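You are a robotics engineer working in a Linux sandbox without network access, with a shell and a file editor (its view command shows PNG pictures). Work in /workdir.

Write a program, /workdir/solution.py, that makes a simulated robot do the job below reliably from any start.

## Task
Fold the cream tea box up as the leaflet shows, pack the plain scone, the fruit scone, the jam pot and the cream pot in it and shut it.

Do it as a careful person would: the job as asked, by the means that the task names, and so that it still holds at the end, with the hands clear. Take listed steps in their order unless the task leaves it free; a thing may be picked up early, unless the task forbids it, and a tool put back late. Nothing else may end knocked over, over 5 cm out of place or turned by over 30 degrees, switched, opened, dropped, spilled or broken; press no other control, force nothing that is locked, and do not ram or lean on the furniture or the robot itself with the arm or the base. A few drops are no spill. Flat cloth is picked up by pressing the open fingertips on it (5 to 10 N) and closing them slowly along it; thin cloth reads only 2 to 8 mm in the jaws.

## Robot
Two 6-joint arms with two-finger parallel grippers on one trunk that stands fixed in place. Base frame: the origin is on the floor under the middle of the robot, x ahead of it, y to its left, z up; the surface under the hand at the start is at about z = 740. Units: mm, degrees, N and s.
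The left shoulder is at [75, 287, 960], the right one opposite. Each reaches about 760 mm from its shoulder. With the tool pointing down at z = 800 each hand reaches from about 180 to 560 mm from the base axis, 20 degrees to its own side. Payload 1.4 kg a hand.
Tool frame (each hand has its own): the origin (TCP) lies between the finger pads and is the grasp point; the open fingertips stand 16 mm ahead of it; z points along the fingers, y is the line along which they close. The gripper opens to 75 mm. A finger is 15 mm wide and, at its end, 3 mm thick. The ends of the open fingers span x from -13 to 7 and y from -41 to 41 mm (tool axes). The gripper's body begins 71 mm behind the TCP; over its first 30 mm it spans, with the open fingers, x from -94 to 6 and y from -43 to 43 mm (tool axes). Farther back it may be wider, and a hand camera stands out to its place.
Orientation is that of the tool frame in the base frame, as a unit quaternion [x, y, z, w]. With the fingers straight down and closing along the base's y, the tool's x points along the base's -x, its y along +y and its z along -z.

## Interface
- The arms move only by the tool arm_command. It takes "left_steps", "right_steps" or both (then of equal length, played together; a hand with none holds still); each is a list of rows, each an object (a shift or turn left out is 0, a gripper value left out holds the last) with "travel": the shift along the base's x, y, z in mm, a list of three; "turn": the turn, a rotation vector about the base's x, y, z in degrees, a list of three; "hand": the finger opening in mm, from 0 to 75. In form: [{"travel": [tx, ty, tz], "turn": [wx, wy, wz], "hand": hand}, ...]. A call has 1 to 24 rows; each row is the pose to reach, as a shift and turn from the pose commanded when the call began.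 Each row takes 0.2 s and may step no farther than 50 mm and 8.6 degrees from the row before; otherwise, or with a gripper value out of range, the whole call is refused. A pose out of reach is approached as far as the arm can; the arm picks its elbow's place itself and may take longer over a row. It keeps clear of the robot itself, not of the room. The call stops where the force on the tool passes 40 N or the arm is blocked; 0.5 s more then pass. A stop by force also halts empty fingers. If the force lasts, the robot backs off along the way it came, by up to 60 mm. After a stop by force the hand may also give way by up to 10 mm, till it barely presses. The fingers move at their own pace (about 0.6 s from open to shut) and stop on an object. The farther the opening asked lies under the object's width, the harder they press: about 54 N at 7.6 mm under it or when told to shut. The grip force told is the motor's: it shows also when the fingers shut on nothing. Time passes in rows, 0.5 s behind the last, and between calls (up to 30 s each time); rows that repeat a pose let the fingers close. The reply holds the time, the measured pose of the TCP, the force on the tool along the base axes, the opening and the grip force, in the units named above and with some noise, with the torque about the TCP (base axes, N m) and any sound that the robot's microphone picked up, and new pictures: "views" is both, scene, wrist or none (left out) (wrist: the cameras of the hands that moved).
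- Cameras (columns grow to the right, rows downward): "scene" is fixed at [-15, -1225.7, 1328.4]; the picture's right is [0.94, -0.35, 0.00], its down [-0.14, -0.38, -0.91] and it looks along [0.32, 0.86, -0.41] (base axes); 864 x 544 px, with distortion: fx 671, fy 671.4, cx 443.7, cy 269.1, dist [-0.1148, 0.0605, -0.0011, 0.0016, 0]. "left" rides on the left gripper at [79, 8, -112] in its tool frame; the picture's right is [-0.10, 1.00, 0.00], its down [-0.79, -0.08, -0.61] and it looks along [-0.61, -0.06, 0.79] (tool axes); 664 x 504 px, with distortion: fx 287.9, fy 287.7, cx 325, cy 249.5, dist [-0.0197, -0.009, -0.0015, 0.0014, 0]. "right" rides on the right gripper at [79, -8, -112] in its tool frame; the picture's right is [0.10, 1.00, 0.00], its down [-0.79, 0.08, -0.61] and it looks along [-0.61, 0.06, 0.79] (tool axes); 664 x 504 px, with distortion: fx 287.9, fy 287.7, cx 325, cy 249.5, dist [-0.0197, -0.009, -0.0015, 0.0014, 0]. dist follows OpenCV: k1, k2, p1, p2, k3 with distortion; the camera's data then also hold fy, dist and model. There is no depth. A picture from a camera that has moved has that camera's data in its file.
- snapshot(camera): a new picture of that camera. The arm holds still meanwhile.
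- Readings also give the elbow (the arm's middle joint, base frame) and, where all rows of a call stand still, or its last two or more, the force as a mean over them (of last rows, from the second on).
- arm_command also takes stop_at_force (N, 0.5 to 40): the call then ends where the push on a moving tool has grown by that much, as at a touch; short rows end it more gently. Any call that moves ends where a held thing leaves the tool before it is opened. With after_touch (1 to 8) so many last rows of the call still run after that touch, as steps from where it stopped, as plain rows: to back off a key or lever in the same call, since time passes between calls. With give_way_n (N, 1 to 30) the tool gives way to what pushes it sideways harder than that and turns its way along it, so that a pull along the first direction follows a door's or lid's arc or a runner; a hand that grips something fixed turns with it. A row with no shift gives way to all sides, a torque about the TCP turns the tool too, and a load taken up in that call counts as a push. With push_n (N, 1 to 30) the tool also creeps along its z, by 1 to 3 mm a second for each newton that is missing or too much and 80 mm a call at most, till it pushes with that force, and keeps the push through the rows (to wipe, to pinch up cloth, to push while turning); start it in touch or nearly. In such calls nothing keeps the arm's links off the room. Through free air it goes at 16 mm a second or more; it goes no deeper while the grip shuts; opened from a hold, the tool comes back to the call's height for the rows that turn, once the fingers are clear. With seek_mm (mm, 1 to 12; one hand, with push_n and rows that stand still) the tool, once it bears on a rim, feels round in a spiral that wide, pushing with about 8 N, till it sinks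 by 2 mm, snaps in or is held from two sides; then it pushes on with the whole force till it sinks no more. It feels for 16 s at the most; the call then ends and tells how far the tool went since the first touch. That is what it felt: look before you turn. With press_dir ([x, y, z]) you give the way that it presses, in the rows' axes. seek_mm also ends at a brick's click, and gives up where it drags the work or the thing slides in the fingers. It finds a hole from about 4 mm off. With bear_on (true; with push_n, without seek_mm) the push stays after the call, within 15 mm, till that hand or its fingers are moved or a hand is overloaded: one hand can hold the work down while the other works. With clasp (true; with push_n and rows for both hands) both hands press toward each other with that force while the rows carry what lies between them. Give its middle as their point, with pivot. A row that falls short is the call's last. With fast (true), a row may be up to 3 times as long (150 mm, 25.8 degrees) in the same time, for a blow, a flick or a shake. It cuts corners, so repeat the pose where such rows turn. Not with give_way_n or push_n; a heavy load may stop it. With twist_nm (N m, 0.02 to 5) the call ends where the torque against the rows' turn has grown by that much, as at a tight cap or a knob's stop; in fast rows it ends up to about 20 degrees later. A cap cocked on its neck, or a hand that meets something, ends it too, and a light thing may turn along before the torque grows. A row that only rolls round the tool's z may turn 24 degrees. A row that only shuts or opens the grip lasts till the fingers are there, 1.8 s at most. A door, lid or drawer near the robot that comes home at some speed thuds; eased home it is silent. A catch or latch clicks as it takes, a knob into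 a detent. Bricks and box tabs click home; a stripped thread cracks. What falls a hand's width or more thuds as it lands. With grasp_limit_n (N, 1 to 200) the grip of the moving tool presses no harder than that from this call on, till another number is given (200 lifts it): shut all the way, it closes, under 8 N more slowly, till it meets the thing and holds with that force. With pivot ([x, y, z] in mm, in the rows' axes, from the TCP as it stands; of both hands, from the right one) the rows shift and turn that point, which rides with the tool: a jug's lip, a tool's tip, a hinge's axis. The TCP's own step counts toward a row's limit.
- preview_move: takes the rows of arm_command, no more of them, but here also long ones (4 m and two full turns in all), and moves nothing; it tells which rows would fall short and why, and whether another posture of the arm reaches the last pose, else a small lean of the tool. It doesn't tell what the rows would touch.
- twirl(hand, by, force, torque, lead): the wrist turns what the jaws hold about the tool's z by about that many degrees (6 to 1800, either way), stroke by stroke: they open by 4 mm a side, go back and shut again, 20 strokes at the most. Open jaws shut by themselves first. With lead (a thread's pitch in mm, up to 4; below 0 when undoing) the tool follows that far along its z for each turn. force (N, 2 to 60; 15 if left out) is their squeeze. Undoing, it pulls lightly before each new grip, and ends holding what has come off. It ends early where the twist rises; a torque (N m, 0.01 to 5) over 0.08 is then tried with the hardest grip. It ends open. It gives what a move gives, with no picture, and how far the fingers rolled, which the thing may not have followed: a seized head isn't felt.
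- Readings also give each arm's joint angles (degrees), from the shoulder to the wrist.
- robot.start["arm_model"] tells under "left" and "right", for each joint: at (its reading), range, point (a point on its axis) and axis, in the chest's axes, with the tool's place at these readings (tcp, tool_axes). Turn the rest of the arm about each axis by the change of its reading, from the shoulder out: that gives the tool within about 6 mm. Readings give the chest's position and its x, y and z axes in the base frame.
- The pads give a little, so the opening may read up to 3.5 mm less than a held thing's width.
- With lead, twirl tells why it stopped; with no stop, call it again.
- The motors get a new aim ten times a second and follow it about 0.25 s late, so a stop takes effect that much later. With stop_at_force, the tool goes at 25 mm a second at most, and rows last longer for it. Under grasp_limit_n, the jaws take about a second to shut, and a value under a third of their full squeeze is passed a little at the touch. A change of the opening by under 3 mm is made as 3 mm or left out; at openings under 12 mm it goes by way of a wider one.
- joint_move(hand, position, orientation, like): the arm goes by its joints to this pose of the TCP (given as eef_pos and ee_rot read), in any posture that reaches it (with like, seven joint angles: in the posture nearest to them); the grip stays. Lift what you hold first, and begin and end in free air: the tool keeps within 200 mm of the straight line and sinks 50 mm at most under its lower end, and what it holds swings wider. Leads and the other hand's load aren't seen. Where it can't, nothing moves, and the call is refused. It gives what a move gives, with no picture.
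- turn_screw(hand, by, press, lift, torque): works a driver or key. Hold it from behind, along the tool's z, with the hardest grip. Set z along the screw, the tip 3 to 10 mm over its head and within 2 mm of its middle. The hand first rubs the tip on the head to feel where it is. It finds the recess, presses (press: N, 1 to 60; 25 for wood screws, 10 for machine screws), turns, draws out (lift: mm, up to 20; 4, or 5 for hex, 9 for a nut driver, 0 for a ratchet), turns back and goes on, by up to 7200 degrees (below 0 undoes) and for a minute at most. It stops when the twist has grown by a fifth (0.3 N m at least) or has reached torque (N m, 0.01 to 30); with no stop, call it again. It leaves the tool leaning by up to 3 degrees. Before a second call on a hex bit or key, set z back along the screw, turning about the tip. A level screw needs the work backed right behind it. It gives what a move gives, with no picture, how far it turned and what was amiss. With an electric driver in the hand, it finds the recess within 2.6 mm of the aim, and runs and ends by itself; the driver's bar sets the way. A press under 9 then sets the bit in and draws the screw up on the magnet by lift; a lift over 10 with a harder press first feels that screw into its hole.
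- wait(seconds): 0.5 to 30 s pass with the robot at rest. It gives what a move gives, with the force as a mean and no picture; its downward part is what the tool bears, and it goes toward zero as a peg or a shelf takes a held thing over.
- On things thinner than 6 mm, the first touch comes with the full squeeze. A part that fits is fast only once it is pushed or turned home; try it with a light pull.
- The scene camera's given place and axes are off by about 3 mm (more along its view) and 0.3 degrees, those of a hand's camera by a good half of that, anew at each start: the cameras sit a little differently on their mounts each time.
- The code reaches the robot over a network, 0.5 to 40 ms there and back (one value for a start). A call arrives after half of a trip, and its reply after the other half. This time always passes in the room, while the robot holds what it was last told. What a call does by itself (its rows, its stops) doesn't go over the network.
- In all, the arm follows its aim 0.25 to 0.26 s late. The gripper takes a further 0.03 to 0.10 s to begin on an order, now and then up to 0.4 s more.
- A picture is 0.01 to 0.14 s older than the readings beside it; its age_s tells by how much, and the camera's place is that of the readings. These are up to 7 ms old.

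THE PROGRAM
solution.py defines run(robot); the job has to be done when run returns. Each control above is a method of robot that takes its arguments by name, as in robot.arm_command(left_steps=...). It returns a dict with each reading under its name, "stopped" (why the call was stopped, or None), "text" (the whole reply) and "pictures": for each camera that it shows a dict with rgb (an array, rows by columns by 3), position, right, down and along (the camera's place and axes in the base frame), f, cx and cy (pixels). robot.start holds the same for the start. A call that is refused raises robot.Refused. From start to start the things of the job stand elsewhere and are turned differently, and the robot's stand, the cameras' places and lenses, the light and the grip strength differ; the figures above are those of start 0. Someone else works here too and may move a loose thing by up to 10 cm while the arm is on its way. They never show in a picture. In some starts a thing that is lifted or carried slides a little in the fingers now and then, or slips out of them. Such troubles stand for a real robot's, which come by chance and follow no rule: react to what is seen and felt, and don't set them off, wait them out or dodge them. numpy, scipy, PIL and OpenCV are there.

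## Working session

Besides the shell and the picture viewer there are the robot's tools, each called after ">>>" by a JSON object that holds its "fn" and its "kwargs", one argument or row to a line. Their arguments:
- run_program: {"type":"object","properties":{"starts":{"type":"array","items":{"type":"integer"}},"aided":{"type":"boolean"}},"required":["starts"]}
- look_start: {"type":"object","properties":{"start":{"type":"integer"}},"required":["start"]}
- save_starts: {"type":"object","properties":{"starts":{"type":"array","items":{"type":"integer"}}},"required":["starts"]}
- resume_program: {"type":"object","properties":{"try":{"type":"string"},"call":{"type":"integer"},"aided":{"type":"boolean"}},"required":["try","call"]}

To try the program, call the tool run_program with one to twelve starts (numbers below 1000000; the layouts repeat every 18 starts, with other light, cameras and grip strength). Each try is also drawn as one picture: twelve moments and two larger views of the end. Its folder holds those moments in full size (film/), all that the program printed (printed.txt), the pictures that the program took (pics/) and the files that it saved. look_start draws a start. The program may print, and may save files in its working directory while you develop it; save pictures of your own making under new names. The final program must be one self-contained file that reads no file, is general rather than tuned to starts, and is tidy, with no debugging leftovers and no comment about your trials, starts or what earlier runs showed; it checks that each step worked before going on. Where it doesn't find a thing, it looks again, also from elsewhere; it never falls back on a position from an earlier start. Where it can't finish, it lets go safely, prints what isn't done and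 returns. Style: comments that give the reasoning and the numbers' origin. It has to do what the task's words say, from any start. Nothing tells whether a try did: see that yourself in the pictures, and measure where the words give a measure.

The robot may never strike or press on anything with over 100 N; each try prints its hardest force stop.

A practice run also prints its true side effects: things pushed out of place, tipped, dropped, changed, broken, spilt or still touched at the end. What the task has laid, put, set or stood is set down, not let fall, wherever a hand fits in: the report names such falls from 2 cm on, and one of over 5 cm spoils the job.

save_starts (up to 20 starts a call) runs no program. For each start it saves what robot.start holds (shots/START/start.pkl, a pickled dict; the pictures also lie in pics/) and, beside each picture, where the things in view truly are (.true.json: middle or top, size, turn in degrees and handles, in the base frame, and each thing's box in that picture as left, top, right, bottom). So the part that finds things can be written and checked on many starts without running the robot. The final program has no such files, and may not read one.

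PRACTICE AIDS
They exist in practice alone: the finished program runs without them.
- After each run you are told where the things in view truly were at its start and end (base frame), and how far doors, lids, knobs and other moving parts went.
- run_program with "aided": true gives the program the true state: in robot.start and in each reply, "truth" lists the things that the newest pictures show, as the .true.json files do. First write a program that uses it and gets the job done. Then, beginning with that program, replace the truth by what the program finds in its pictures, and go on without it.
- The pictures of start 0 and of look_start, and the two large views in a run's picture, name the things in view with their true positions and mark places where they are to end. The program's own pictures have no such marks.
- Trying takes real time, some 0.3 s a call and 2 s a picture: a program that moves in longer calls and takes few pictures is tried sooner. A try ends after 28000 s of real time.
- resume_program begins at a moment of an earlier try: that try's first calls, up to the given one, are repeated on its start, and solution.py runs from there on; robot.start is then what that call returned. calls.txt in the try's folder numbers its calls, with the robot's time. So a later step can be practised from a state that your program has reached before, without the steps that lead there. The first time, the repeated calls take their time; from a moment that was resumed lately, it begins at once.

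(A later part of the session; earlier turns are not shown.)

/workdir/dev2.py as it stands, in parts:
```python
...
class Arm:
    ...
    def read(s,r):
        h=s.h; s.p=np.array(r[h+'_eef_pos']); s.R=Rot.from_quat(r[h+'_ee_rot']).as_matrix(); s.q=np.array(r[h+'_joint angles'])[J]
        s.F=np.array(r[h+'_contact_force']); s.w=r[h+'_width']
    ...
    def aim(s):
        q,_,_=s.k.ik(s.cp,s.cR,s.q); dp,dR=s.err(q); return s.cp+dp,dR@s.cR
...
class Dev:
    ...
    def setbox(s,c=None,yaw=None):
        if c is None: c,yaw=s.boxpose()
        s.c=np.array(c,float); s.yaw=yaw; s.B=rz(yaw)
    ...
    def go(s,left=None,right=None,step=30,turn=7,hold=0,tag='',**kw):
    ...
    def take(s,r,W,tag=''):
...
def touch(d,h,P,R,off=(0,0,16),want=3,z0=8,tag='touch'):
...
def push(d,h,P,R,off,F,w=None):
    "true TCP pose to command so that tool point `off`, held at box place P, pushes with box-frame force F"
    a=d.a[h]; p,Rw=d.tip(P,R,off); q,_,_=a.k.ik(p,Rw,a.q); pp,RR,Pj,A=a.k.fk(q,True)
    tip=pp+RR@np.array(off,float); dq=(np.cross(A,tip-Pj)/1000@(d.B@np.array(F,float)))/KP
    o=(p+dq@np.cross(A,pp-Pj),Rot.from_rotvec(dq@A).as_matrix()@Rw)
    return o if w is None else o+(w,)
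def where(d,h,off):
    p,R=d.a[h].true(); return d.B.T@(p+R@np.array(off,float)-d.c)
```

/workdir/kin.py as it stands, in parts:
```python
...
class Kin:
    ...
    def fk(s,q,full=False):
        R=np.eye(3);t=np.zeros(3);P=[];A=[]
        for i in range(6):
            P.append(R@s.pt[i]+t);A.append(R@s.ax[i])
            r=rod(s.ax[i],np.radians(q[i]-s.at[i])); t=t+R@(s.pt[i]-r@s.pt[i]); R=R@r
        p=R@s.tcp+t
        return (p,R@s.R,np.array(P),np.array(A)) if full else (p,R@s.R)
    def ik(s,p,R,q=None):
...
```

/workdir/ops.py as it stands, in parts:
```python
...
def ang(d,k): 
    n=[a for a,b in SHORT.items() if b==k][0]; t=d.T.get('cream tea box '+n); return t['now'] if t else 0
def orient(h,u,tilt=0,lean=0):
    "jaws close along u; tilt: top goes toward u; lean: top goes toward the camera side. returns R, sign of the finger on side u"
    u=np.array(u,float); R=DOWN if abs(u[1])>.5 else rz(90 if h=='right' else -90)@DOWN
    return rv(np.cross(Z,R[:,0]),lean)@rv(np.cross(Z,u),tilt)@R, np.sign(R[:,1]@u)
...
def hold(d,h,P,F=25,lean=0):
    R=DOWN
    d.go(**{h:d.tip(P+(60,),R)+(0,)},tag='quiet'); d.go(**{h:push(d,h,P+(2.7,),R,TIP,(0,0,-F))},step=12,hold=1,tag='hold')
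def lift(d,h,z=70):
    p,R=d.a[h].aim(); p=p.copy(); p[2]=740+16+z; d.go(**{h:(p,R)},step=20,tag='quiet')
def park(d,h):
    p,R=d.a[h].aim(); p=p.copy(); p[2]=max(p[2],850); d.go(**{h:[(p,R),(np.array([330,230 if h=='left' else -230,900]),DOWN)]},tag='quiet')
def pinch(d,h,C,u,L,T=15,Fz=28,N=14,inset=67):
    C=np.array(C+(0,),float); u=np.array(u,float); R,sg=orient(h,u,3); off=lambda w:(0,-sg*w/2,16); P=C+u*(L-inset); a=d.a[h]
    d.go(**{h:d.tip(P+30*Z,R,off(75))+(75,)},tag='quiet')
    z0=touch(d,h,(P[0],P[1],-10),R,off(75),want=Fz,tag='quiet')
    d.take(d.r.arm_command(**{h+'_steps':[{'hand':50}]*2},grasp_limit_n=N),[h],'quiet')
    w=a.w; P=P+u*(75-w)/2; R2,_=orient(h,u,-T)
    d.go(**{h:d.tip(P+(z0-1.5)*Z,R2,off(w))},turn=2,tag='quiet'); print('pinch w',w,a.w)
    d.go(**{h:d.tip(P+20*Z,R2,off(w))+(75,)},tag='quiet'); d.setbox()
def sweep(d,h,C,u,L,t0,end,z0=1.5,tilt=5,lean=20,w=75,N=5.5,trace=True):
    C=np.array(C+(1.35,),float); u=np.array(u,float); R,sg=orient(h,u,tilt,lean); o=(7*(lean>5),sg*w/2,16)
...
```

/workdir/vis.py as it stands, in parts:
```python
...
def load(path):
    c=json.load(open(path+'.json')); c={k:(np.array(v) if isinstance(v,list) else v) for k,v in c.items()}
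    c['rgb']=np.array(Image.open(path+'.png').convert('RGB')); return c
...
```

>>> {"fn": "resume_program", "kwargs": {
  "try": "025_start0",
  "call": 36,
  "aided": true
}}

```text
start 0: the program ran to its end; ended at 305 s after 16 calls; force stops 0; side effects: tea carton is still touched; tea carton right side is still touched; picture: runs/026_start0/film.png
truly, at the start (base frame, mm): cream tea box middle [443.0, 8.0, 741.0], turned 176.0 degrees; plain scone middle [447.0, 347.0, 760.0], turned 157.0 degrees; cream tea box inside top [442.0, 6.0, 743.0], turned 176.0 degrees; fruit scone middle [530.0, 312.0, 760.0], turned -163.0 degrees; jam pot middle [465.0, -460.0, 760.0], turned 110.0 degrees; cream pot middle [380.0, -490.0, 759.0], turned 110.0 degrees; cream tea box right back ear middle [330.0, -95.0, 741.0], turned to 0.0 degrees (shut 90.0, open 0.0); cream tea box right lid wing middle [333.0, -205.0, 741.0], turned to 0.0 degrees (shut 90.0, open 0.0); cream tea box right front ear middle [344.0, 127.0, 741.0], turned to -0.0 degrees (shut 90.0, open 0.0); cream tea box right side middle [337.0, 15.0, 741.0], turned to 0.0 degrees (shut 90.0, open 0.0); cream tea box lid middle [429.0, -208.0, 741.0], turned to 0.0 degrees (shut 90.0, open 0.0); cream tea box back wall middle [436.0, -103.0, 741.0], turned to -0.0 degrees (shut 90.0, open 0.0); cream tea box front wall middle [450.0, 118.0, 741.0], turned to -0.0 degrees (shut 90.0, open 0.0); cream tea box wall top middle [451.0, 143.0, 741.0], turned to 0.0 degrees (shut 90.0, open 0.0); cream tea box lid flap middle [423.0, -309.0, 741.0], turned to 0.0 degrees (shut 90.0, open 0.0); cream tea box inner wall middle [453.0, 168.0, 741.0], turned to 0.0 degrees (shut 90.0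, open 0.0)
truly, at the end (base frame, mm): cream tea box middle [357.0, 17.0, 741.0], turned -178.0 degrees; plain scone middle [447.0, 347.0, 760.0], turned 157.0 degrees; cream tea box inside top [357.0, 16.0, 743.0], turned -178.0 degrees; fruit scone middle [530.0, 312.0, 760.0], turned -163.0 degrees; jam pot middle [465.0, -460.0, 760.0], turned 110.0 degrees; cream pot middle [380.0, -490.0, 759.0], turned 110.0 degrees; cream tea box front wall middle [354.0, 128.0, 742.0], turned to 0.1 degrees (shut 90.0, open 0.0); cream tea box right side middle [284.0, 15.0, 760.0], turned to 119.5 degrees (shut 90.0, open 0.0); cream tea box wall top middle [354.0, 153.0, 742.0], turned to -0.0 degrees (shut 90.0, open 0.0); cream tea box right back ear middle [287.0, -95.0, 760.0], turned to -0.4 degrees (shut 90.0, open 0.0); cream tea box back wall middle [360.0, -93.0, 741.0], turned to 0.0 degrees (shut 90.0, open 0.0); cream tea box right front ear middle [281.0, 128.0, 760.0], turned to -0.4 degrees (shut 90.0, open 0.0); cream tea box inner wall middle [353.0, 178.0, 742.0], turned to -0.0 degrees (shut 90.0, open 0.0); cream tea box left front ear middle [460.0, 133.0, 742.0], turned to 0.0 degrees (shut 90.0, open 0.0); cream tea box left side middle [463.0, 20.0, 742.0], turned to 0.1 degrees (shut 90.0, open 0.0); cream tea box left back ear middle [466.0, -90.0, 742.0], turned to 0.1 degrees (shut 90.0, open 0.0)
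truly, parts that move: cream tea box right back ear turns from 90 (shut) to 0 (open) degrees: 0 at the start, -0.5 to 0 on the way, -0.4 at the end; cream tea box right lid wing turns from 90 (shut) to 0 (open) degrees: 0 at the start, 0 to 0.2 on the way, 0.2 at the end; cream tea box right front ear turns from 90 (shut) to 0 (open) degrees: -0 at the start, -0.5 to -0 on the way, -0.4 at the end; cream tea box right side turns from 90 (shut) to 0 (open) degrees: 0 at the start, -0.1 to 134.3 on the way, 119.5 at the end; cream tea box lid turns from 90 (shut) to 0 (open) degrees: 0 at the start, -0.1 to 0 on the way, -0.1 at the end; cream tea box back wall turns from 90 (shut) to 0 (open) degrees: -0 at the start, -0 to 0.1 on the way, 0 at the end; cream tea box front wall turns from 90 (shut) to 0 (open) degrees: -0 at the start, -0 to 0.1 on the way, 0.1 at the end; cream tea box wall top turns from 90 (shut) to 0 (open) degrees: 0 at the start, 0 to 0 on the way, -0 at the end
1 wait t=105.2 | R tip[-24.1 -44.2  25.2] lag[-0.3  0.1  0.1] 0.2d F[-2.9  0.2  4.3] w75.1
      box[354.  18.] z741 0.0 tilt0 RS=134
real 16.25616216659546
2 off t=108.7 | R tip[-63.8 -44.7  25.1] lag[41.3 -0.4  0.7] 3.8d F[ 1.9  1.6 -0.4] w75.1
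      box[354.  18.] z741 0.0 tilt0 RS=80
3 on t=110.7 | R tip[-30.4 -47.1  23.6] lag[5.7 2.8 1.8] 1.5d F[-6.1  0.   0.5] w75.1
      box[354.  18.] z741 0.0 tilt0 RS=125
4 wait t=171.7 | R tip[-28.7 -47.9  24. ] lag[4.1 3.6 1.4] 1.3d F[-3.6 -0.6  1.8] w75.1
      box[355.  18.] z741 0.6 tilt0 RS=125
real 34.76252889633179
5 off t=175.2 | R tip[-64.8 -46.1  25.3] lag[42.3  1.   0.5] 3.9d F[ 2.4  1.2 -0.2] w75.1
      box[355.  18.] z741 0.6 tilt0 RS=80
6 on t=177.2 | R tip[-30.3 -47.3  22.5] lag[5.7 3.  2.9] 1.3d F[-7.7 -1.  -0.1] w75.1
      box[355.  18.] z741 0.6 tilt0 RS=122
7 wait t=299.3 | R tip[-27.5 -48.9  23.3] lag[2.9 4.5 2.1] 1.1d F[-3.3 -0.2  2.2] w75.1
      box[357.  18.] z741 1.7 tilt0 RS=122
real 70.32784676551819
8 off t=302.8 | R tip[-64.  -45.7  25.4] lag[41.5  0.6  0.4] 3.8d F[ 1.3  0.8 -1.2] w75.1
      box[357.  18.] z741 1.7 tilt0 RS=80
9 on t=304.7 | R tip[-29.3 -46.5  22.6] lag[4.7 2.3 2.8] 1.1d F[-6.7 -0.9  0.1] w75.1
      box[357.  17.] z741 1.7 tilt0 RS=120
```

```bash
cd /workdir
python3 - <<'E'
import re
s=open('ops.py').read()
s=s.replace("def pinch(d,h,C,u,L,T=15,Fz=28,N=14,inset=67):","def pinch(d,h,C,u,L,T=15,Fz=28,N=14,inset=67,dwell=8):")
s=s.replace("print('pinch w',w,a.w)\n","print('pinch w',w,a.w)\n    d.take(d.r.wait(seconds=dwell),[h],'quiet'); print('pinch w',w,a.w)\n")
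open('ops.py','w').write(s)
E
cat > solution.py <<'E'
import os,sys,time
def run(robot):
    sys.path.insert(0,'/workdir')
    import numpy as np
    from ops import Dev,DOWN,zero,drag,hold,sweep,where,lift,pinch,ang,Z,park,push
    d=Dev(robot); d.setbox(); T=d.tip
    park(d,'left')
    pinch(d,'right',(84,-55),(1,0,0),43)
    lift(d,'right'); hold(d,'left',(0,65))
    P,R,o=sweep(d,'right',(84,-55),(1,0,0),43,ang(d,'LS'),138,trace=False)
    for t in (0,1,2,4,8):
        if t:
            d.go(right=pose,step=20,hold=5*t,tag='on')
        else: pose=d.a['right'].aim()
        d.go(right=T(P+[45,0,0],R,o),step=25,tag='release')
    lift(d,'right');lift(d,'left'); d.setbox()
E
```

```text
(no output)
```

>>> {"fn": "resume_program", "kwargs": {
  "try": "025_start0",
  "call": 38,
  "aided": true
}}

```text
start 0: the program ran to its end; ended at 151 s after 30 calls; force stops 0; side effects: none; picture: runs/027_start0/film.png
truly, at the start (base frame, mm): cream tea box middle [443.0, 8.0, 741.0], turned 176.0 degrees; plain scone middle [447.0, 347.0, 760.0], turned 157.0 degrees; cream tea box inside top [442.0, 6.0, 743.0], turned 176.0 degrees; fruit scone middle [530.0, 312.0, 760.0], turned -163.0 degrees; jam pot middle [465.0, -460.0, 760.0], turned 110.0 degrees; cream pot middle [380.0, -490.0, 759.0], turned 110.0 degrees; cream tea box right back ear middle [330.0, -95.0, 741.0], turned to 0.0 degrees (shut 90.0, open 0.0); cream tea box right lid wing middle [333.0, -205.0, 741.0], turned to 0.0 degrees (shut 90.0, open 0.0); cream tea box right front ear middle [344.0, 127.0, 741.0], turned to -0.0 degrees (shut 90.0, open 0.0); cream tea box right side middle [337.0, 15.0, 741.0], turned to 0.0 degrees (shut 90.0, open 0.0); cream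 tea box lid middle [429.0, -208.0, 741.0], turned to 0.0 degrees (shut 90.0, open 0.0); cream tea box back wall middle [436.0, -103.0, 741.0], turned to -0.0 degrees (shut 90.0, open 0.0); cream tea box front wall middle [450.0, 118.0, 741.0], turned to -0.0 degrees (shut 90.0, open 0.0); cream tea box wall top middle [451.0, 143.0, 741.0], turned to 0.0 degrees (shut 90.0, open 0.0); cream tea box lid flap middle [423.0, -309.0, 741.0], turned to 0.0 degrees (shut 90.0, open 0.0); cream tea box inner wall middle [453.0, 168.0, 741.0], turned to 0.0 degrees (shut 90.0, open 0.0)
truly, at the end (base frame, mm): cream tea box middle [332.0, 17.0, 742.0], turned 178.0 degrees; plain scone middle [447.0, 347.0, 760.0], turned 157.0 degrees; cream tea box inside top [332.0, 15.0, 743.0], turned 178.0 degrees; fruit scone middle [530.0, 312.0, 760.0], turned -163.0 degrees; jam pot middle [465.0, -460.0, 760.0], turned 110.0 degrees; cream pot middle [380.0, -490.0, 759.0], turned 110.0 degrees; cream tea box wall top middle [338.0, 152.0, 742.0], turned to -0.0 degrees (shut 90.0, open 0.0); cream tea box front wall middle [337.0, 127.0, 742.0], turned to 0.5 degrees (shut 90.0, open 0.0); cream tea box inner wall middle [339.0, 177.0, 742.0], turned to -0.0 degrees (shut 90.0, open 0.0); cream tea box left side middle [438.0, 12.0, 742.0], turned to 1.9 degrees (shut 90.0, open 0.0); cream tea box left back ear middle [433.0, -98.0, 742.0], turned to 0.2 degrees (shut 90.0, open 0.0); cream tea box right front ear middle [249.0, 133.0, 763.0], turned to -0.1 degrees (shut 90.0, open 0.0); cream tea box left front ear middle [442.0, 125.0, 742.0], turned to 0.1 degrees (shut 90.0, open 0.0); cream tea box back wall middle [327.0, -94.0, 742.0], turned to -0.0 degrees (shut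 90.0, open 0.0); cream tea box right side middle [244.0, 20.0, 763.0], turned to 79.5 degrees (shut 90.0, open 0.0); cream tea box left lid wing middle [419.0, -206.0, 742.0], turned to 0.2 degrees (shut 90.0, open 0.0)
truly, parts that move: cream tea box right back ear turns from 90 (shut) to 0 (open) degrees: 0 at the start, 0 to 0 on the way, -0 at the end; cream tea box right lid wing turns from 90 (shut) to 0 (open) degrees: 0 at the start, 0 to 0 on the way, 0 at the end; cream tea box right front ear turns from 90 (shut) to 0 (open) degrees: -0 at the start, -0.1 to -0 on the way, -0.1 at the end; cream tea box right side turns from 90 (shut) to 0 (open) degrees: 0 at the start, 0 to 134.1 on the way, 79.5 at the end; cream tea box lid turns from 90 (shut) to 0 (open) degrees: 0 at the start, -0.1 to 0 on the way, -0.1 at the end; cream tea box back wall turns from 90 (shut) to 0 (open) degrees: -0 at the start, -0 to 0.3 on the way, -0 at the end; cream tea box front wall turns from 90 (shut) to 0 (open) degrees: -0 at the start, -0 to 0.5 on the way, 0.5 at the end; cream tea box wall top turns from 90 (shut) to 0 (open) degrees: 0 at the start, 0 to 0 on the way, -0 at the end
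      box[354.  18.] z741 0.0 tilt0 RS=80
      box[354.  18.] z741 0.0 tilt0 RS=80?
      box[358.  18.] z741 0.0 tilt0 RS=80?
      box[361.  18.] z741 -0.0 tilt0 RS=80 LS=2
pinch w 65.7 50.2
pinch w 65.7 50.2
      box[360.  18.] z741 -0.0 tilt0 RS=80 LS=2
      box[360.  18.] z741 0.0 tilt0 RS=80 LS=2
      ['left hand out of reach, approached as far as the arm can: row 4 (row 4: the arm would meet the other arm; short by 16.0 mm and 0.0 degrees)']
14 hold t=109.5 | L tip[-11.6 129.8  96.5] lag[0. 0. 0.] 0.0d F[-1.9  0.7  0.5] w0.0
      ['left hand out of reach, approached as far as the arm can: row 1 (row 1: the arm would meet the other arm; short by 11.0 mm and 0.0 degrees)']
17 swept t=118.2 | R tip[ 33.4 -57.9  38.7] lag[ 0.1  2.5 -0.2] 0.2d F[ 4.1  2.4 -0.5] w75.1
      box[332.  17.] z742 -2.3 tilt0 RS=80 LS=2
18 swept t=122.0 | R tip[ -2.8 -60.9  17.2] lag[ 0.   2.2 -0.6] 0.4d F[1.9 0.5 0. ] w75.1
19 release t=123.1 | R tip[ 70.1 -49.6  26.1] lag[ 0.1  1.3 -1.3] 0.4d F[-4.5 -1.4  0.3] w75.1
20 on t=125.5 | R tip[ -2.8 -61.2  16.9] lag[ 0.2  2.4 -0.3] 0.3d F[ 1.9  0.7 -0.3] w75.1
21 release t=126.7 | R tip[ 69.6 -50.1  27.1] lag[ 0.6  1.7 -2.3] 0.2d F[-4.3 -1.8  0.4] w75.1
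22 on t=130.0 | R tip[ -2.9 -61.1  16.8] lag[ 0.2  2.3 -0.2] 0.2d F[ 2.4  0.8 -0.6] w75.1
23 release t=131.2 | R tip[ 69.  -50.5  27. ] lag[ 1.2  2.1 -2.2] 0.2d F[-2.6 -0.2  0.1] w75.1
24 on t=136.5 | R tip[ -2.2 -60.5  17.9] lag[-0.5  1.8 -1.4] 0.2d F[-0.7  0.2 -1. ] w75.1
25 release t=137.7 | R tip[ 71.  -47.5  26.9] lag[-0.8 -0.9 -2.1] 0.2d F[-2.9 -2.7  0.3] w75.1
26 on t=143.0 | R tip[ -2.6 -61.7  17.8] lag[-0.1  2.9 -1.2] 0.4d F[ 1.1  1.7 -0.5] w75.1
27 on t=147.6 | R tip[ -2.7 -61.6  17.8] lag[ 0.   2.8 -1.2] 0.6d F[ 1.4  0.5 -0.4] w75.1
28 release t=148.8 | R tip[ 68.8 -48.6  27.6] lag[ 1.3  0.2 -2.8] 0.1d F[-4.6 -1.9  0.3] w75.1
```

```bash
cd /workdir; for r in 019 020 021 022; do echo "== $r"; tail -n +5 runs/${r}_start0/solution.py | cut -c1-220; done; grep -v "^      box" runs/022_start0/printed.txt | cut -c1-170 | tail -12
```

```text
== 019
    from dev2 import Dev,DOWN,rx,ry,rz,touch,push,where
    d=Dev(robot); d.setbox((445,8,740),-3.5); T=d.tip
    R=lambda a: ry(a)@rz(90)@DOWN
    off=lambda w:(0,-w/2,16); Y=-65; tip=(0,0,16)
    cs=lambda t:(np.cos(np.radians(t)),np.sin(np.radians(t)))
    d.go(left=T((-20,230,160),DOWN)+(0,),right=T((-89,Y,60),R(-3),off(52))+(52,),tag='quiet')
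    z0=touch(d,'right',(-89,Y,-8),R(-3),off(52),want=18,tag='quiet')
    d.take(robot.arm_command(right_steps=[{'hand':20}]*2,grasp_limit_n=10),['right'],'pinch')
    w=d.a['right'].w; xc=-89-(52-w)/2+(43-w)
    for a in (8,16,22,28):
        c,s=cs(a); d.go(right=T((xc-(43-w)*c,Y,z0+(43-w)*s),R(a),off(w)),turn=3,tag='quiet'); print(a,d.a['right'].w,d.a['right'].F)
    d.go(right=T((xc-10,Y,20),R(a),off(w))+(50,),tag='quiet')
    c,y=d.boxpose(); d.setbox(c+[2,0,0],y); o=(0,20,16); RW=rx(10)@R(-5); RH=rx(-15)@rz(-90)@DOWN
    RH=DOWN
    d.go(left=T((-10,90,40),RH),right=T((-137,Y,30),RW,o)+(40,),tag='quiet')
    d.go(left=push(d,'left',(-10,90,0),RH,tip,(0,0,-18)),right=T((-135,Y,-1),RW,o),step=6,hold=2,tag='down')
    for th in (10,20,30,45,60,75,90,110,130,150,165,180):
        c,s=cs(th)
        P=(-84-43*c,Y,min(43*s-8,30)) if th<90 else (-84-31*c,Y,31*s+3*-c)
        F=(np.interp(th,[0,60,90,180],[3,3,2,0]),0,np.interp(th,[0,60,90,150,180],[0,1,0,-2,-8]))
        d.go(right=push(d,'right',P,RW,o,F),step=4,turn=2,tag='quiet'); print(th,where(d,'right',o),d.a['right'].F)
    d.go(right=T((-45,Y,60),RW,o),step=10,tag='off',views='both')
    d.go(right=T((-137,Y,60),RW,o),step=10,tag='off')
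    d.take(robot.wait(seconds=20),['right'],'wait')
    d.save()
== 020
    from dev2 import Dev,DOWN,rx,ry,rz,touch,push,where
    d=Dev(robot); d.setbox((445,8,740),-3.5); T=d.tip
    R=lambda a: ry(a)@rz(90)@DOWN
    off=lambda w:(0,-w/2,16); Y=-65; tip=(0,0,16)
    cs=lambda t:(np.cos(np.radians(t)),np.sin(np.radians(t)))
    d.go(left=T((-20,230,160),DOWN)+(0,),right=T((-88,Y,60),R(-3),off(52))+(52,),tag='quiet')
    z0=touch(d,'right',(-88,Y,-12),R(-3),off(52),want=30,tag='quiet')
    d.take(robot.arm_command(right_steps=[{'hand':20}]*2,grasp_limit_n=14),['right'],'pinch')
    w=d.a['right'].w; xc=-88-(52-w)/2+(43-w)
    for a in (8,16,22,28):
        c,s=cs(a); d.go(right=T((xc-(43-w)*c,Y,z0+(43-w)*s),R(a),off(w)),turn=3,tag='quiet'); print(a,d.a['right'].w,d.a['right'].F)
    d.go(right=T((xc-10,Y,20),R(a),off(w))+(50,),tag='quiet')
    c,y=d.boxpose(); d.setbox(c+[2,0,0],y); o=(0,20,16); RW=rx(10)@R(-5); RH=rx(-15)@rz(-90)@DOWN
    RH=DOWN
    d.go(left=T((-10,90,40),RH),right=T((-137,Y,30),RW,o)+(40,),tag='quiet')
    d.go(left=push(d,'left',(-10,90,0),RH,tip,(0,0,-18)),right=T((-135,Y,-1),RW,o),step=6,hold=2,tag='down')
    for th in (10,20,30,45,60,75,90,110,130,150,165,180):
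        c,s=cs(th)
        P=(-84-43*c,Y,min(43*s-8,30)) if th<90 else (-84-31*c,Y,31*s+3*-c)
        F=(np.interp(th,[0,60,90,180],[3,3,2,0]),0,np.interp(th,[0,60,90,150,180],[0,1,0,-2,-8]))
        d.go(right=push(d,'right',P,RW,o,F),step=4,turn=2,tag='quiet'); print(th,where(d,'right',o),d.a['right'].F)
    d.go(right=T((-45,Y,60),RW,o),step=10,tag='off',views='both')
    d.go(right=T((-137,Y,60),RW,o),step=10,tag='off')
    d.take(robot.wait(seconds=20),['right'],'wait')
    d.save()
== 021
    from dev2 import Dev,DOWN,rx,ry,rz,touch,push,where
    d=Dev(robot); d.setbox((445,8,740),-3.5); T=d.tip
    R=lambda a: ry(a)@rz(90)@DOWN
    off=lambda w:(0,-w/2,16); Y=-65; tip=(0,0,16)
    cs=lambda t:(np.cos(np.radians(t)),np.sin(np.radians(t)))
    d.go(left=T((-20,230,160),DOWN)+(0,),right=T((-60,Y,60),R(-3),off(75))+(75,),tag='quiet')
    z0=touch(d,'right',(-60,Y,-12),R(-3),off(75),want=28,tag='quiet')
    d.take(robot.arm_command(right_steps=[{'hand':55}]*2,grasp_limit_n=14),['right'],'pinch')
    w=d.a['right'].w; xc=-60-(75-w)/2
    d.go(right=T((xc,Y,z0-1.5),R(15),off(w)),turn=2,tag='tilt')
    d.go(right=T((xc,Y,20),R(15),off(w))+(75,),tag='quiet')
    c,y=d.boxpose(); d.setbox(c+[2,0,0],y); o=(0,20,16); RW=rx(10)@R(-5); RH=rx(-15)@rz(-90)@DOWN
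    RH=DOWN
    d.go(left=T((-10,80,40),RH),right=T((-137,Y,30),RW,o)+(40,),tag='quiet')
    d.go(left=push(d,'left',(-10,80,0),RH,tip,(0,0,-18)),right=T((-135,Y,-1),RW,o),step=6,hold=2,tag='down')
    for th in (10,20,30,45,60,75,90,110,130,150,165,180):
        c,s=cs(th)
        P=(-84-43*c,Y,min(43*s-7,30)) if th<90 else (-84-31*c,Y,31*s+3*-c)
        F=(np.interp(th,[0,60,90,180],[4,4,2,0]),0,np.interp(th,[0,60,90,150,180],[0,1,0,-2,-8]))
        d.go(right=push(d,'right',P,RW,o,F),step=4,turn=2,tag='quiet'); print(th,where(d,'right',o),d.a['right'].F)
    d.go(right=T((-45,Y,60),RW,o),step=10,tag='off',views='both')
    d.go(right=T((-137,Y,60),RW,o),step=10,tag='off')
    d.take(robot.wait(seconds=20),['right'],'wait')
    d.save()
== 022
    from dev2 import Dev,DOWN,rx,ry,rz,touch,push,where
    d=Dev(robot); d.setbox((440,8,740),-3.4); T=d.tip
    R=lambda a: ry(a)@rz(90)@DOWN
    Y=-60; tip=(0,0,16)
    cs=lambda t:(np.cos(np.radians(t)),np.sin(np.radians(t)))
    o=(0,20,16); RW=rx(5)@R(-15); RH=DOWN
    d.go(left=T((-10,70,40),RH),right=T((-137,Y,30),RW,o)+(40,),tag='quiet')
    d.go(left=push(d,'left',(-10,70,2),RH,tip,(0,0,-25)),right=T((-135,Y,-1),RW,o),step=6,hold=2,tag='down')
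    for th in (7,12,17,23,30,45,60,75,90,110,130,150,165,180):
        c,s=cs(th)
        P=(-84-43*c,Y,min(43*s-7,30)) if th<90 else (-84-31*c,Y,31*s+3*-c)
        F=(np.interp(th,[0,30,60,90,180],[5,5,3,2,0]),0,np.interp(th,[0,15,60,90,150,180],[-1,1,1,0,-2,-8]))
        d.go(right=push(d,'right',P,R(np.interp(th,[30,90],[-15,0])),o,F),step=4,turn=2,tag='quiet'); print(th,where(d,'right',o),d.a['right'].F)
    d.go(right=T((-45,Y,60),RW,o),step=10,tag='quiet',views='both')
    d.go(right=T((-137,Y,60),RW,o),step=10,tag='quiet')
    d.take(robot.wait(seconds=20),['right'],'wait')
    d.save()
90 [-79.4 -56.2  32.8] [-1.3 -1.4  0. ]
      ['right hand out of reach, approached as far as the arm can: row 1 (row 1: the arm would meet the other arm; short by 3.0 mm and 1.0 degrees)']
110 [-79.4 -56.2  32.8] [-1.1 -1.2  1.4]
      ['right hand out of reach, approached as far as the arm can: row 1 (row 1: the arm would meet the other arm; short by 4.0 mm and 1.0 degrees)']
130 [-79.4 -56.2  32.8] [-1.  -1.6  1.4]
      ['right hand out of reach, approached as far as the arm can: row 1 (row 1: the arm would meet the other arm; short by 4.0 mm and 1.0 degrees)']
150 [-79.3 -56.2  32.8] [-2.4 -1.2  0.7]
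      ['right hand out of reach, approached as far as the arm can: row 1 (row 1: the arm would meet the other arm; short by 4.0 mm and 1.0 degrees)']
165 [-79.3 -56.2  32.8] [-1.3 -0.8  0.5]
      ['right hand out of reach, approached as far as the arm can: row 1 (row 1: the arm would meet the other arm; short by 4.0 mm and 0.0 degrees)']
180 [-79.3 -56.2  32.8] [-2.  -0.4  1.6]
19 wait t=62.2 | R tip[-118.1  -60.3   64.7] lag[ 0.3 -0.   0.4] 0.4d F[ 1.2  0.8 -1.2] w40.3
```

```bash
cd /workdir; cat > solution.py <<'E'
import os,sys,time
def run(robot):
    sys.path.insert(0,'/workdir')
    import numpy as np, pickle
    from scipy.spatial.transform import Rotation as Rot
    from ops import Dev,DOWN,orient,rz,rx,ry
    d=Dev(robot); out=[]; rng=np.random.default_rng(0)
    def row(h,p,R):
        a=d.a[h]; return dict(travel=(np.array(p)-a.cp).tolist(),turn=np.degrees(Rot.from_matrix(R@a.cR.T).as_rotvec()).tolist())
    t0=time.time()
    for i in range(260):
        RL=rx(rng.uniform(-25,10))@ry(rng.uniform(-15,15))@rz(rng.choice([0,-90,-45,30]))@DOWN; RR=rx(rng.uniform(-10,25))@ry(rng.uniform(-15,15))@rz(rng.choice([0,90,45,-30]))@DOWN
        c=np.array([rng.uniform(310,380),rng.uniform(-20,20),780]); a=np.radians(rng.uniform(-70,70)); u=np.array([np.sin(a),np.cos(a),0]); dz=np.array([0,0,rng.uniform(-15,15)])
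        L=[(c+u*110+[0,30,60],RL),(c+u*110+dz,RL),(c+u*10+dz,RL)]; R=[(c-u*110+[0,-30,60],RR),(c-u*110-dz,RR),(c-u*10-dz,RR)]
        try: r=robot.preview_move(left_steps=[row('left',*x) for x in L],right_steps=[row('right',*x) for x in R])
        except robot.Refused as e: print(e); continue
        out.append((L,R,r['text']))
        if i<4: print(r['text'],r.keys())
    print(time.time()-t0); pickle.dump(out,open('prev.pkl','wb'))
E
```

```text
(no output)
```

>>> {"fn": "run_program", "kwargs": {
  "starts": [0],
  "aided": true
}}

```text
start 0: the program ran to its end; ended at 9 s after 260 calls; force stops 0; side effects: none; picture: runs/028_start0/film.png
truly, at the start (base frame, mm): cream tea box middle [443.0, 8.0, 741.0], turned 176.0 degrees; plain scone middle [447.0, 347.0, 760.0], turned 157.0 degrees; cream tea box inside top [442.0, 6.0, 743.0], turned 176.0 degrees; fruit scone middle [530.0, 312.0, 760.0], turned -163.0 degrees; jam pot middle [465.0, -460.0, 760.0], turned 110.0 degrees; cream pot middle [380.0, -490.0, 759.0], turned 110.0 degrees; cream tea box right back ear middle [330.0, -95.0, 741.0], turned to 0.0 degrees (shut 90.0, open 0.0); cream tea box right lid wing middle [333.0, -205.0, 741.0], turned to 0.0 degrees (shut 90.0, open 0.0); cream tea box right front ear middle [344.0, 127.0, 741.0], turned to -0.0 degrees (shut 90.0, open 0.0); cream tea box right side middle [337.0, 15.0, 741.0], turned to 0.0 degrees (shut 90.0, open 0.0); cream tea box lid middle [429.0, -208.0, 741.0], turned to 0.0 degrees (shut 90.0, open 0.0); cream tea box back wall middle [436.0, -103.0, 741.0], turned to -0.0 degrees (shut 90.0, open 0.0); cream tea box front wall middle [450.0, 118.0, 741.0], turned to -0.0 degrees (shut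 90.0, open 0.0); cream tea box wall top middle [451.0, 143.0, 741.0], turned to 0.0 degrees (shut 90.0, open 0.0); cream tea box lid flap middle [423.0, -309.0, 741.0], turned to 0.0 degrees (shut 90.0, open 0.0); cream tea box inner wall middle [453.0, 168.0, 741.0], turned to 0.0 degrees (shut 90.0, open 0.0)
truly, at the end (base frame, mm): cream tea box middle [443.0, 8.0, 741.0], turned 176.0 degrees; plain scone middle [447.0, 347.0, 760.0], turned 157.0 degrees; cream tea box inside top [442.0, 6.0, 743.0], turned 176.0 degrees; fruit scone middle [530.0, 312.0, 760.0], turned -163.0 degrees; jam pot middle [465.0, -460.0, 760.0], turned 110.0 degrees; cream pot middle [380.0, -490.0, 759.0], turned 110.0 degrees; cream tea box right back ear middle [330.0, -95.0, 741.0], turned to 0.0 degrees (shut 90.0, open 0.0); cream tea box right lid wing middle [333.0, -205.0, 741.0], turned to 0.0 degrees (shut 90.0, open 0.0); cream tea box right front ear middle [344.0, 127.0, 741.0], turned to -0.0 degrees (shut 90.0, open 0.0); cream tea box right side middle [337.0, 15.0, 741.0], turned to 0.0 degrees (shut 90.0, open 0.0); cream tea box lid middle [429.0, -208.0, 741.0], turned to 0.0 degrees (shut 90.0, open 0.0); cream tea box back wall middle [436.0, -103.0, 741.0], turned to -0.0 degrees (shut 90.0, open 0.0); cream tea box front wall middle [450.0, 118.0, 741.0], turned to -0.0 degrees (shut 90.0, open 0.0); cream tea box wall top middle [451.0, 143.0, 741.0], turned to 0.0 degrees (shut 90.0, open 0.0); cream tea box lid flap middle [423.0, -309.0, 741.0], turned to 0.0 degrees (shut 90.0, open 0.0); cream tea box inner wall middle [453.0, 168.0, 741.0], turned to 0.0 degrees (shut 90.0, open 0.0)
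truly, parts that move: cream tea box right back ear turns from 90 (shut) to 0 (open) degrees: 0 at the start, 0 to 0 on the way, 0 at the end; cream tea box right lid wing turns from 90 (shut) to 0 (open) degrees: 0 at the start, 0 to 0 on the way, 0 at the end; cream tea box right front ear turns from 90 (shut) to 0 (open) degrees: -0 at the start, -0 to -0 on the way, -0 at the end; cream tea box right side turns from 90 (shut) to 0 (open) degrees: 0 at the start, 0 to 0 on the way, 0 at the end; cream tea box lid turns from 90 (shut) to 0 (open) degrees: 0 at the start, 0 to 0 on the way, 0 at the end; cream tea box back wall turns from 90 (shut) to 0 (open) degrees: -0 at the start, -0 to -0 on the way, -0 at the end; cream tea box front wall turns from 90 (shut) to 0 (open) degrees: -0 at the start, -0 to -0 on the way, -0 at the end; cream tea box wall top turns from 90 (shut) to 0 (open) degrees: 0 at the start, 0 to 0 on the way, 0 at the end
every row is in reach dict_keys(['stopped', 'text', 'every row is in reach', 'truth', 'pictures'])
left hand would fall short: row 1, 2, 3 (row 1: joint 4 at its end (1 is at the shoulder); short by 32.0 mm and 6.0 degrees; another posture of the arm reaches the last pose)
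right hand would fall short: row 2, 3 (row 2: the arm would meet the robot's body; short by 7.0 mm and 0.0 degrees; another posture of the arm reaches the last pose) dict_keys(['stopped', 'text', 'left hand would fall short', 'right hand would fall short', 'truth', 'pictures'])
left hand would fall short: row 3 (row 3: the arm would meet the other arm; short by 43.0 mm and 0.0 degrees; another posture of the arm reaches the last pose)
right hand would fall short: row 3 (row 3: the arm would meet the other arm; short by 41.0 mm and 0.0 degrees; another posture of the arm reaches the last pose) dict_keys(['stopped', 'text', 'left hand would fall short', 'right hand would fall short', 'truth', 'pictures'])
left hand would fall short: row 3 (row 3: the arm would meet the other arm; short by 55.0 mm and 0.0 degrees; another posture of the arm reaches the last pose)
right hand would fall short: row 3 (row 3: the arm would meet the other arm; short by 39.0 mm and 0.0 degrees; another posture of the arm reaches the last pose) dict_keys(['stopped', 'text', 'left hand would fall short', 'right hand would fall short', 'truth', 'pictures'])
36.89442992210388
```

```bash
cd /workdir; cat > /tmp/coll.py <<'E'
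import sys,pickle,re; sys.path.insert(0,'/workdir')
import numpy as np
from scipy.optimize import least_squares
from scipy.spatial.transform import Rotation as Rot
from kin import *
np.set_printoptions(suppress=True,linewidth=200,precision=1)
D=pickle.load(open('/workdir/runs/028_start0/prev.pkl','rb')); S=[]
for L,R,t in D:
    m=re.findall(r'row 3 \(row 3: the arm would meet the other arm; short by ([\d.]+) mm and ([\d.]+) deg',t)
    if len(m)==2 and 'row 2' not in t and float(m[0][1])<2 and float(m[1][1])<2:
        u=L[1][0]-L[2][0]; u/=np.linalg.norm(u)
        S.append((L[2][0]+u*float(m[0][0]),L[2][1],R[2][0]-u*float(m[1][0]),R[2][1]))
print(len(S),len(D))
for s in S[:25]:
    print(s[0]-s[2], np.linalg.norm(s[0]-s[2]).round(), 'Lx',s[1][:,0],'Lz',s[1][:,2],'Rx',s[3][:,0],'Rz',s[3][:,2])
pickle.dump(S,open('/tmp/S.pkl','wb'))
st=pickle.load(open('/workdir/shots/0/start.pkl','rb')); k=Kin(st,'left'); p,R,P,A=k.fk(k.at,True); print((P-p)@R, A@R)
E
python3 /tmp/coll.py
```

```text
179 260
[-29.2  99.8  29.8] 108.0 Lx [-0.   1.  -0.3] Lz [ 0.  -0.3 -1. ] Rx [-1.   0.   0.1] Rz [-0.1 -0.1 -1. ]
[  7.1 113.8 -11.4] 115.0 Lx [-0.9 -0.5  0. ] Lz [-0.1  0.2 -1. ] Rx [-0.7 -0.7 -0.2] Rz [ 0.1  0.2 -1. ]
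[158.3 120.6 -26.5] 201.0 Lx [-0.7  0.7 -0. ] Lz [ 0.1  0.1 -1. ] Rx [-0.7 -0.7  0.2] Rz [-0.2 -0.1 -1. ]
[-47.   51.8 -24.6] 74.0 Lx [-0.9 -0.5 -0. ] Lz [ 0.2 -0.2 -1. ] Rx [-0.  -1.  -0.3] Rz [ 0.1  0.3 -0.9]
[ 44.1 135.   25.6] 144.0 Lx [-0.9 -0.5 -0. ] Lz [ 0.1 -0.1 -1. ] Rx [-0.7 -0.7  0.2] Rz [-0.2 -0.1 -1. ]
[-11.4 116.4  15.5] 118.0 Lx [-1.   0.   0.2] Lz [-0.2 -0.2 -1. ] Rx [-0.  -1.  -0.1] Rz [-0.1  0.1 -1. ]
[-59.8  43.6  13.7] 75.0 Lx [-1.  0.  0.] Lz [-0.  -0.1 -1. ] Rx [-0.9  0.5  0.1] Rz [-0.1  0.1 -1. ]
[-16.2 114.9  25.9] 119.0 Lx [-0.   1.   0.1] Lz [ 0.   0.1 -1. ] Rx [-1.  -0.1  0.2] Rz [-0.2  0.3 -0.9]
[  4.2 134.9  25.7] 137.0 Lx [-1.   0.   0.1] Lz [-0.1 -0.4 -0.9] Rx [-0.7 -0.7  0.2] Rz [-0.1 -0.2 -1. ]
[ 25.2 169.1 -12.7] 171.0 Lx [-1.   0.  -0.1] Lz [ 0.1  0.1 -1. ] Rx [-1. -0.  0.] Rz [-0.  0. -1.]
[ 34.6  30.3 -21.3] 51.0 Lx [-0.9 -0.5  0.2] Lz [-0.2 -0.2 -1. ] Rx [-0.7 -0.6 -0.3] Rz [ 0.1  0.4 -0.9]
[-19.2  64.2  -4.2] 67.0 Lx [-0.9 -0.5 -0.1] Lz [ 0.1 -0.  -1. ] Rx [-0.7 -0.6 -0.4] Rz [ 0.2  0.4 -0.9]
[  2.9 112.   -9.3] 112.0 Lx [-0.7  0.7  0.1] Lz [-0.2 -0.1 -1. ] Rx [-0.9  0.5 -0.1] Rz [ 0.1  0.  -1. ]
[ 1.5 84.  17.4] 86.0 Lx [-1. -0. -0.] Lz [ 0. -0. -1.] Rx [-1.   0.  -0.1] Rz [ 0.1  0.2 -1. ]
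[129.4  60.8  18.1] 144.0 Lx [-0.   0.9 -0.4] Lz [-0.  -0.4 -0.9] Rx [-1.  0. -0.] Rz [ 0.   0.3 -0.9]
[-35.3 118.9 -10.5] 124.0 Lx [-0.   1.  -0.1] Lz [-0.2 -0.1 -1. ] Rx [-0.7 -0.7 -0. ] Rz [-0.2  0.2 -1. ]
[120.8 141.5  18. ] 187.0 Lx [-1.  -0.   0.1] Lz [-0.1  0.2 -1. ] Rx [-0.  -1.  -0.1] Rz [-0.2  0.1 -1. ]
[-25.2 109.1 -30. ] 116.0 Lx [-0.7  0.7 -0.1] Lz [-0.2 -0.2 -1. ] Rx [-1.  0. -0.] Rz [ 0.  0. -1.]
[-16.4  87.5  28.8] 94.0 Lx [-1.  -0.   0.2] Lz [-0.2  0.  -1. ] Rx [-1.  -0.   0.2] Rz [-0.2  0.2 -1. ]
[-47.8  86.7  16.1] 100.0 Lx [-0.7  0.7  0.1] Lz [-0.   0.2 -1. ] Rx [-0.9  0.5  0.2] Rz [ 0.   0.4 -0.9]
[ 18.6 109.4  19.6] 113.0 Lx [-0.   1.   0.1] Lz [-0.1  0.1 -1. ] Rx [-0.9  0.5  0.2] Rz [-0.   0.4 -0.9]
[-16.6 110.8   5.3] 112.0 Lx [-0.7  0.7  0. ] Lz [-0.2 -0.1 -1. ] Rx [-0.9  0.5 -0.1] Rz [ 0.2  0.  -1. ]
[ 81.1  55.  -24.8] 101.0 Lx [-1.   0.   0.1] Lz [-0.1 -0.3 -0.9] Rx [-0.  -1.   0.1] Rz [-0.2 -0.1 -1. ]
[-81.8  90.5   0.7] 122.0 Lx [-0.7  0.7 -0.1] Lz [ 0.1 -0.  -1. ] Rx [-1.   0.  -0.1] Rz [ 0.1  0.2 -1. ]
[125.   48.3  25.4] 136.0 Lx [-0.7  0.7  0.1] Lz [-0.1  0.  -1. ] Rx [-0.7 -0.7 -0. ] Rz [ 0.1 -0.1 -1. ]
[[ 199.7  211.1   91.9]
 [ 184.6  198.    51. ]
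 [ 144.7  164.3 -207.8]
 [ -44.1    0.1 -240.3]
 [ -73.7  -26.  -166.2]
 [ -44.    -0.  -131. ]] [[ 0.  -0.   1. ]
 [-0.7  0.8  0. ]
 [-0.7  0.8  0. ]
 [-0.7  0.8  0. ]
 [-0.8 -0.7  0. ]
 [-0.  -0.  -1. ]]
```

```bash
cd /workdir; cat > /tmp/coll2.py <<'E'
import sys,pickle,re; sys.path.insert(0,'/workdir')
import numpy as np
from scipy.optimize import least_squares
from kin import *
np.set_printoptions(suppress=True,linewidth=200,precision=0)
S=pickle.load(open('/tmp/S.pkl','rb')); st=pickle.load(open('/workdir/shots/0/start.pkl','rb')); K={h:Kin(st,h) for h in('left','right')}
X0=np.array([[79,8,-112,30],[40,4,-125,28],[-10,18,-88,28],[-10,-18,-88,28],[-75,18,-88,28],[-75,-18,-88,28],[-44,0,-135,42],[0,0,-10,12],[-20,0,-45,28],[-44,0,-185,45],[-44,0,-240,48]],float)
def arm(h,p,R):
    q,_,_=K[h].ik(p,R); _,_,P,A=K[h].fk(q,True); return P
W=[(arm('left',s[0],s[1]),arm('right',s[2],s[3])) for s in S]
def sph(X,p,R,m,P,rf): return np.r_[(X[:,:3]*[1,m,1])@R.T+p,[P[3]*(1-f)+P[2]*f for f in(.2,.4,.6)]],np.r_[X[:,3],[rf]*3]
def res(x):
    X=x[:-1].reshape(-1,4); o=[]
    for s,w in zip(S,W):
        a,ra=sph(X,s[0],s[1],1,w[0],x[-1]); b,rb=sph(X,s[2],s[3],-1,w[1],x[-1])
        o.append((np.linalg.norm(a[:,None]-b[None],axis=2)-ra[:,None]-rb[None]).min())
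    return np.r_[o,(x-np.r_[X0.ravel(),40])*.15]
x0=np.r_[X0.ravel(),40]; r=res(x0)[:len(S)]; print(r.mean(),r.std())
o=least_squares(res,x0,loss='soft_l1',f_scale=3); r=o.fun[:len(S)]; print(r.std(),np.percentile(r,[1,5,50,95,99])); print(o.x[:-1].reshape(-1,4).round().astype(int).tolist(),o.x[-1])
E
python3 /tmp/coll2.py
```

```text
-1.2793011730359074 21.632038605314534
7.7393988352186085 [-25. -10.   0.  15.  19.]
[[125, -4, -110, 15], [37, 9, -149, 16], [-13, 17, -86, 22], [-8, -56, -102, 10], [-76, 39, -95, 19], [-103, -29, -108, 15], [-49, -35, -179, 36], [0, 0, -10, 12], [-29, -10, -39, 23], [-68, 8, -174, 37], [-52, -8, -237, 40]] 33.53796265376333
```

```bash
cd /workdir
cat > solution.py <<'E'
import os,sys,time
def run(robot):
    sys.path.insert(0,'/workdir')
    import numpy as np
    from ops import Dev,DOWN,zero,drag,hold,sweep,where,lift,pinch,ang,Z,park,push,orient,cs,touch
    d=Dev(robot); d.setbox(); T=d.tip; h='right'; a=d.a[h]
    hold(d,'left',(10,50))
    u=np.array([-1.,0,0]); C=np.array([-84,-10,1.35]); L=43; w=30
    R,sg=orient(h,u,20,0); o=(0,sg*w/2,16); P=C+u*(L+4)
    d.go(right=T(P+30*Z,R,o)+(w,),tag='quiet')
    z0=touch(d,h,(P[0],P[1],1),R,o,want=4,tag='touch'); print('z0',z0)
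    P[2]=z0
    for N in (4,8): d.go(right=push(d,h,P-u*4,R,o,-u*N),step=4,hold=1,tag='push'); print(where(d,h,o))
    for dz in (2,4,6,8,10,13):
        d.go(right=push(d,h,P-u*(4+dz*dz/86)+Z*dz,R,o,-u*8),step=2,hold=1,tag='quiet'); print(dz,where(d,h,o),a.F,ang(d,'RS'))
    pose=a.aim()
    d.take(robot.wait(seconds=8),[h],'wait')
    p=where(d,h,o); d.go(right=T(p+u*15,R,o),step=10,hold=1,tag='off')
E
```

```text
(no output)
```

>>> {"fn": "run_program", "kwargs": {
  "starts": [0],
  "aided": true
}}

```text
start 0: the program crashed; ended at 9 s after 6 calls; force stops 0; side effects: tea carton is still touched; picture: runs/029_start0/film.png
truly, at the start (base frame, mm): cream tea box middle [443.0, 8.0, 741.0], turned 176.0 degrees; plain scone middle [447.0, 347.0, 760.0], turned 157.0 degrees; cream tea box inside top [442.0, 6.0, 743.0], turned 176.0 degrees; fruit scone middle [530.0, 312.0, 760.0], turned -163.0 degrees; jam pot middle [465.0, -460.0, 760.0], turned 110.0 degrees; cream pot middle [380.0, -490.0, 759.0], turned 110.0 degrees; cream tea box right back ear middle [330.0, -95.0, 741.0], turned to 0.0 degrees (shut 90.0, open 0.0); cream tea box right lid wing middle [333.0, -205.0, 741.0], turned to 0.0 degrees (shut 90.0, open 0.0); cream tea box right front ear middle [344.0, 127.0, 741.0], turned to -0.0 degrees (shut 90.0, open 0.0); cream tea box right side middle [337.0, 15.0, 741.0], turned to 0.0 degrees (shut 90.0, open 0.0); cream tea box lid middle [429.0, -208.0, 741.0], turned to 0.0 degrees (shut 90.0, open 0.0); cream tea box back wall middle [436.0, -103.0, 741.0], turned to -0.0 degrees (shut 90.0, open 0.0); cream tea box front wall middle [450.0, 118.0, 741.0], turned to -0.0 degrees (shut 90.0, open 0.0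); cream tea box wall top middle [451.0, 143.0, 741.0], turned to 0.0 degrees (shut 90.0, open 0.0); cream tea box lid flap middle [423.0, -309.0, 741.0], turned to 0.0 degrees (shut 90.0, open 0.0); cream tea box inner wall middle [453.0, 168.0, 741.0], turned to 0.0 degrees (shut 90.0, open 0.0)
truly, at the end (base frame, mm): cream tea box middle [443.0, 8.0, 741.0], turned 176.0 degrees; plain scone middle [447.0, 347.0, 760.0], turned 157.0 degrees; cream tea box inside top [442.0, 6.0, 743.0], turned 176.0 degrees; fruit scone middle [530.0, 312.0, 760.0], turned -163.0 degrees; jam pot middle [465.0, -460.0, 760.0], turned 110.0 degrees; cream pot middle [380.0, -490.0, 759.0], turned 110.0 degrees; cream tea box front wall middle [450.0, 118.0, 741.0], turned to 0.0 degrees (shut 90.0, open 0.0); cream tea box wall top middle [451.0, 143.0, 742.0], turned to -0.0 degrees (shut 90.0, open 0.0); cream tea box left side middle [548.0, 1.0, 741.0], turned to 0.0 degrees (shut 90.0, open 0.0); cream tea box inner wall middle [453.0, 168.0, 742.0], turned to -0.0 degrees (shut 90.0, open 0.0); cream tea box left front ear middle [555.0, 114.0, 741.0], turned to 0.0 degrees (shut 90.0, open 0.0); cream tea box right side middle [337.0, 15.0, 741.0], turned to 0.0 degrees (shut 90.0, open 0.0); cream tea box right front ear middle [344.0, 127.0, 741.0], turned to 0.0 degrees (shut 90.0, open 0.0); cream tea box right back ear middle [330.0, -95.0, 741.0], turned to 0.0 degrees (shut 90.0, open 0.0); cream tea box back wall middle [436.0, -103.0, 741.0], turned to 0.0 degrees (shut 90.0, open 0.0); cream tea box left back ear middle [541.0, -109.0, 741.0], turned to 0.0 degrees (shut 90.0, open 0.0)
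truly, parts that move: cream tea box right back ear turns from 90 (shut) to 0 (open) degrees: 0 at the start, 0 to 0 on the way, 0 at the end; cream tea box right lid wing turns from 90 (shut) to 0 (open) degrees: 0 at the start, 0 to 0 on the way, 0 at the end; cream tea box right front ear turns from 90 (shut) to 0 (open) degrees: -0 at the start, -0 to -0 on the way, 0 at the end; cream tea box right side turns from 90 (shut) to 0 (open) degrees: 0 at the start, 0 to 0 on the way, 0 at the end; cream tea box lid turns from 90 (shut) to 0 (open) degrees: 0 at the start, 0 to 0 on the way, 0 at the end; cream tea box back wall turns from 90 (shut) to 0 (open) degrees: -0 at the start, -0 to -0 on the way, 0 at the end; cream tea box front wall turns from 90 (shut) to 0 (open) degrees: -0 at the start, -0 to -0 on the way, 0 at the end; cream tea box wall top turns from 90 (shut) to 0 (open) degrees: 0 at the start, 0 to 0 on the way, -0 at the end
      box[443.   8.] z741 -3.4 tilt0 
2 hold t=5.1 | L tip[ 8.8 53.7 -6.1] lag[  4.8   1.4 -20.8] 1.7d F[ 0.4  0.8 29.5] w0.0
      ['right hand out of reach, approached as far as the arm can: row 7 (row 7: the arm would meet the other arm; short by 10.0 mm and 3.0 degrees)']
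4 touch t=7.9 | R tip[-122.2  -80.   139. ] lag[0. 0. 0.] 0.0d F[-0.8 -1.8 -0.3] w30.1
      ['right hand out of reach, approached as far as the arm can: row 1 (row 1: the arm would meet the other arm; short by 24.0 mm and 6.0 degrees)']
5 touch t=8.7 | R tip[-121.7  -79.1  137.6] lag[0. 0. 0.] 0.0d F[-0.3 -0.2  0.5] w30.1
      ['right hand out of reach, approached as far as the arm can: row 1 (row 1: the arm would meet the other arm; short by 4.0 mm and 1.0 degrees)']
Traceback (most recent call last):
  File "solution.py", line 11, in run
    z0=touch(d,h,(P[0],P[1],1),R,o,want=4,tag='touch'); print('z0',z0)
  File "/workdir/dev2.py", line 102, in touch
    d.go(**{h:d.tip((P[0],P[1],z),R,off)},step=6,hold=2,tag=tag)
    ~~~~^^^^^^^^^^^^^^^^^^^^^^^^^^^^^^^^^^^^^^^^^^^^^^^^^^^^^^^^
  File "/workdir/dev2.py", line 74, in go
    r=s.take(s.r.arm_command(**args,**k),W,tag)
             ~~~~~~~~~~~~~~~^^^^^^^^^^^^
Refused: row 1 steps farther than a row can; nothing moved
```

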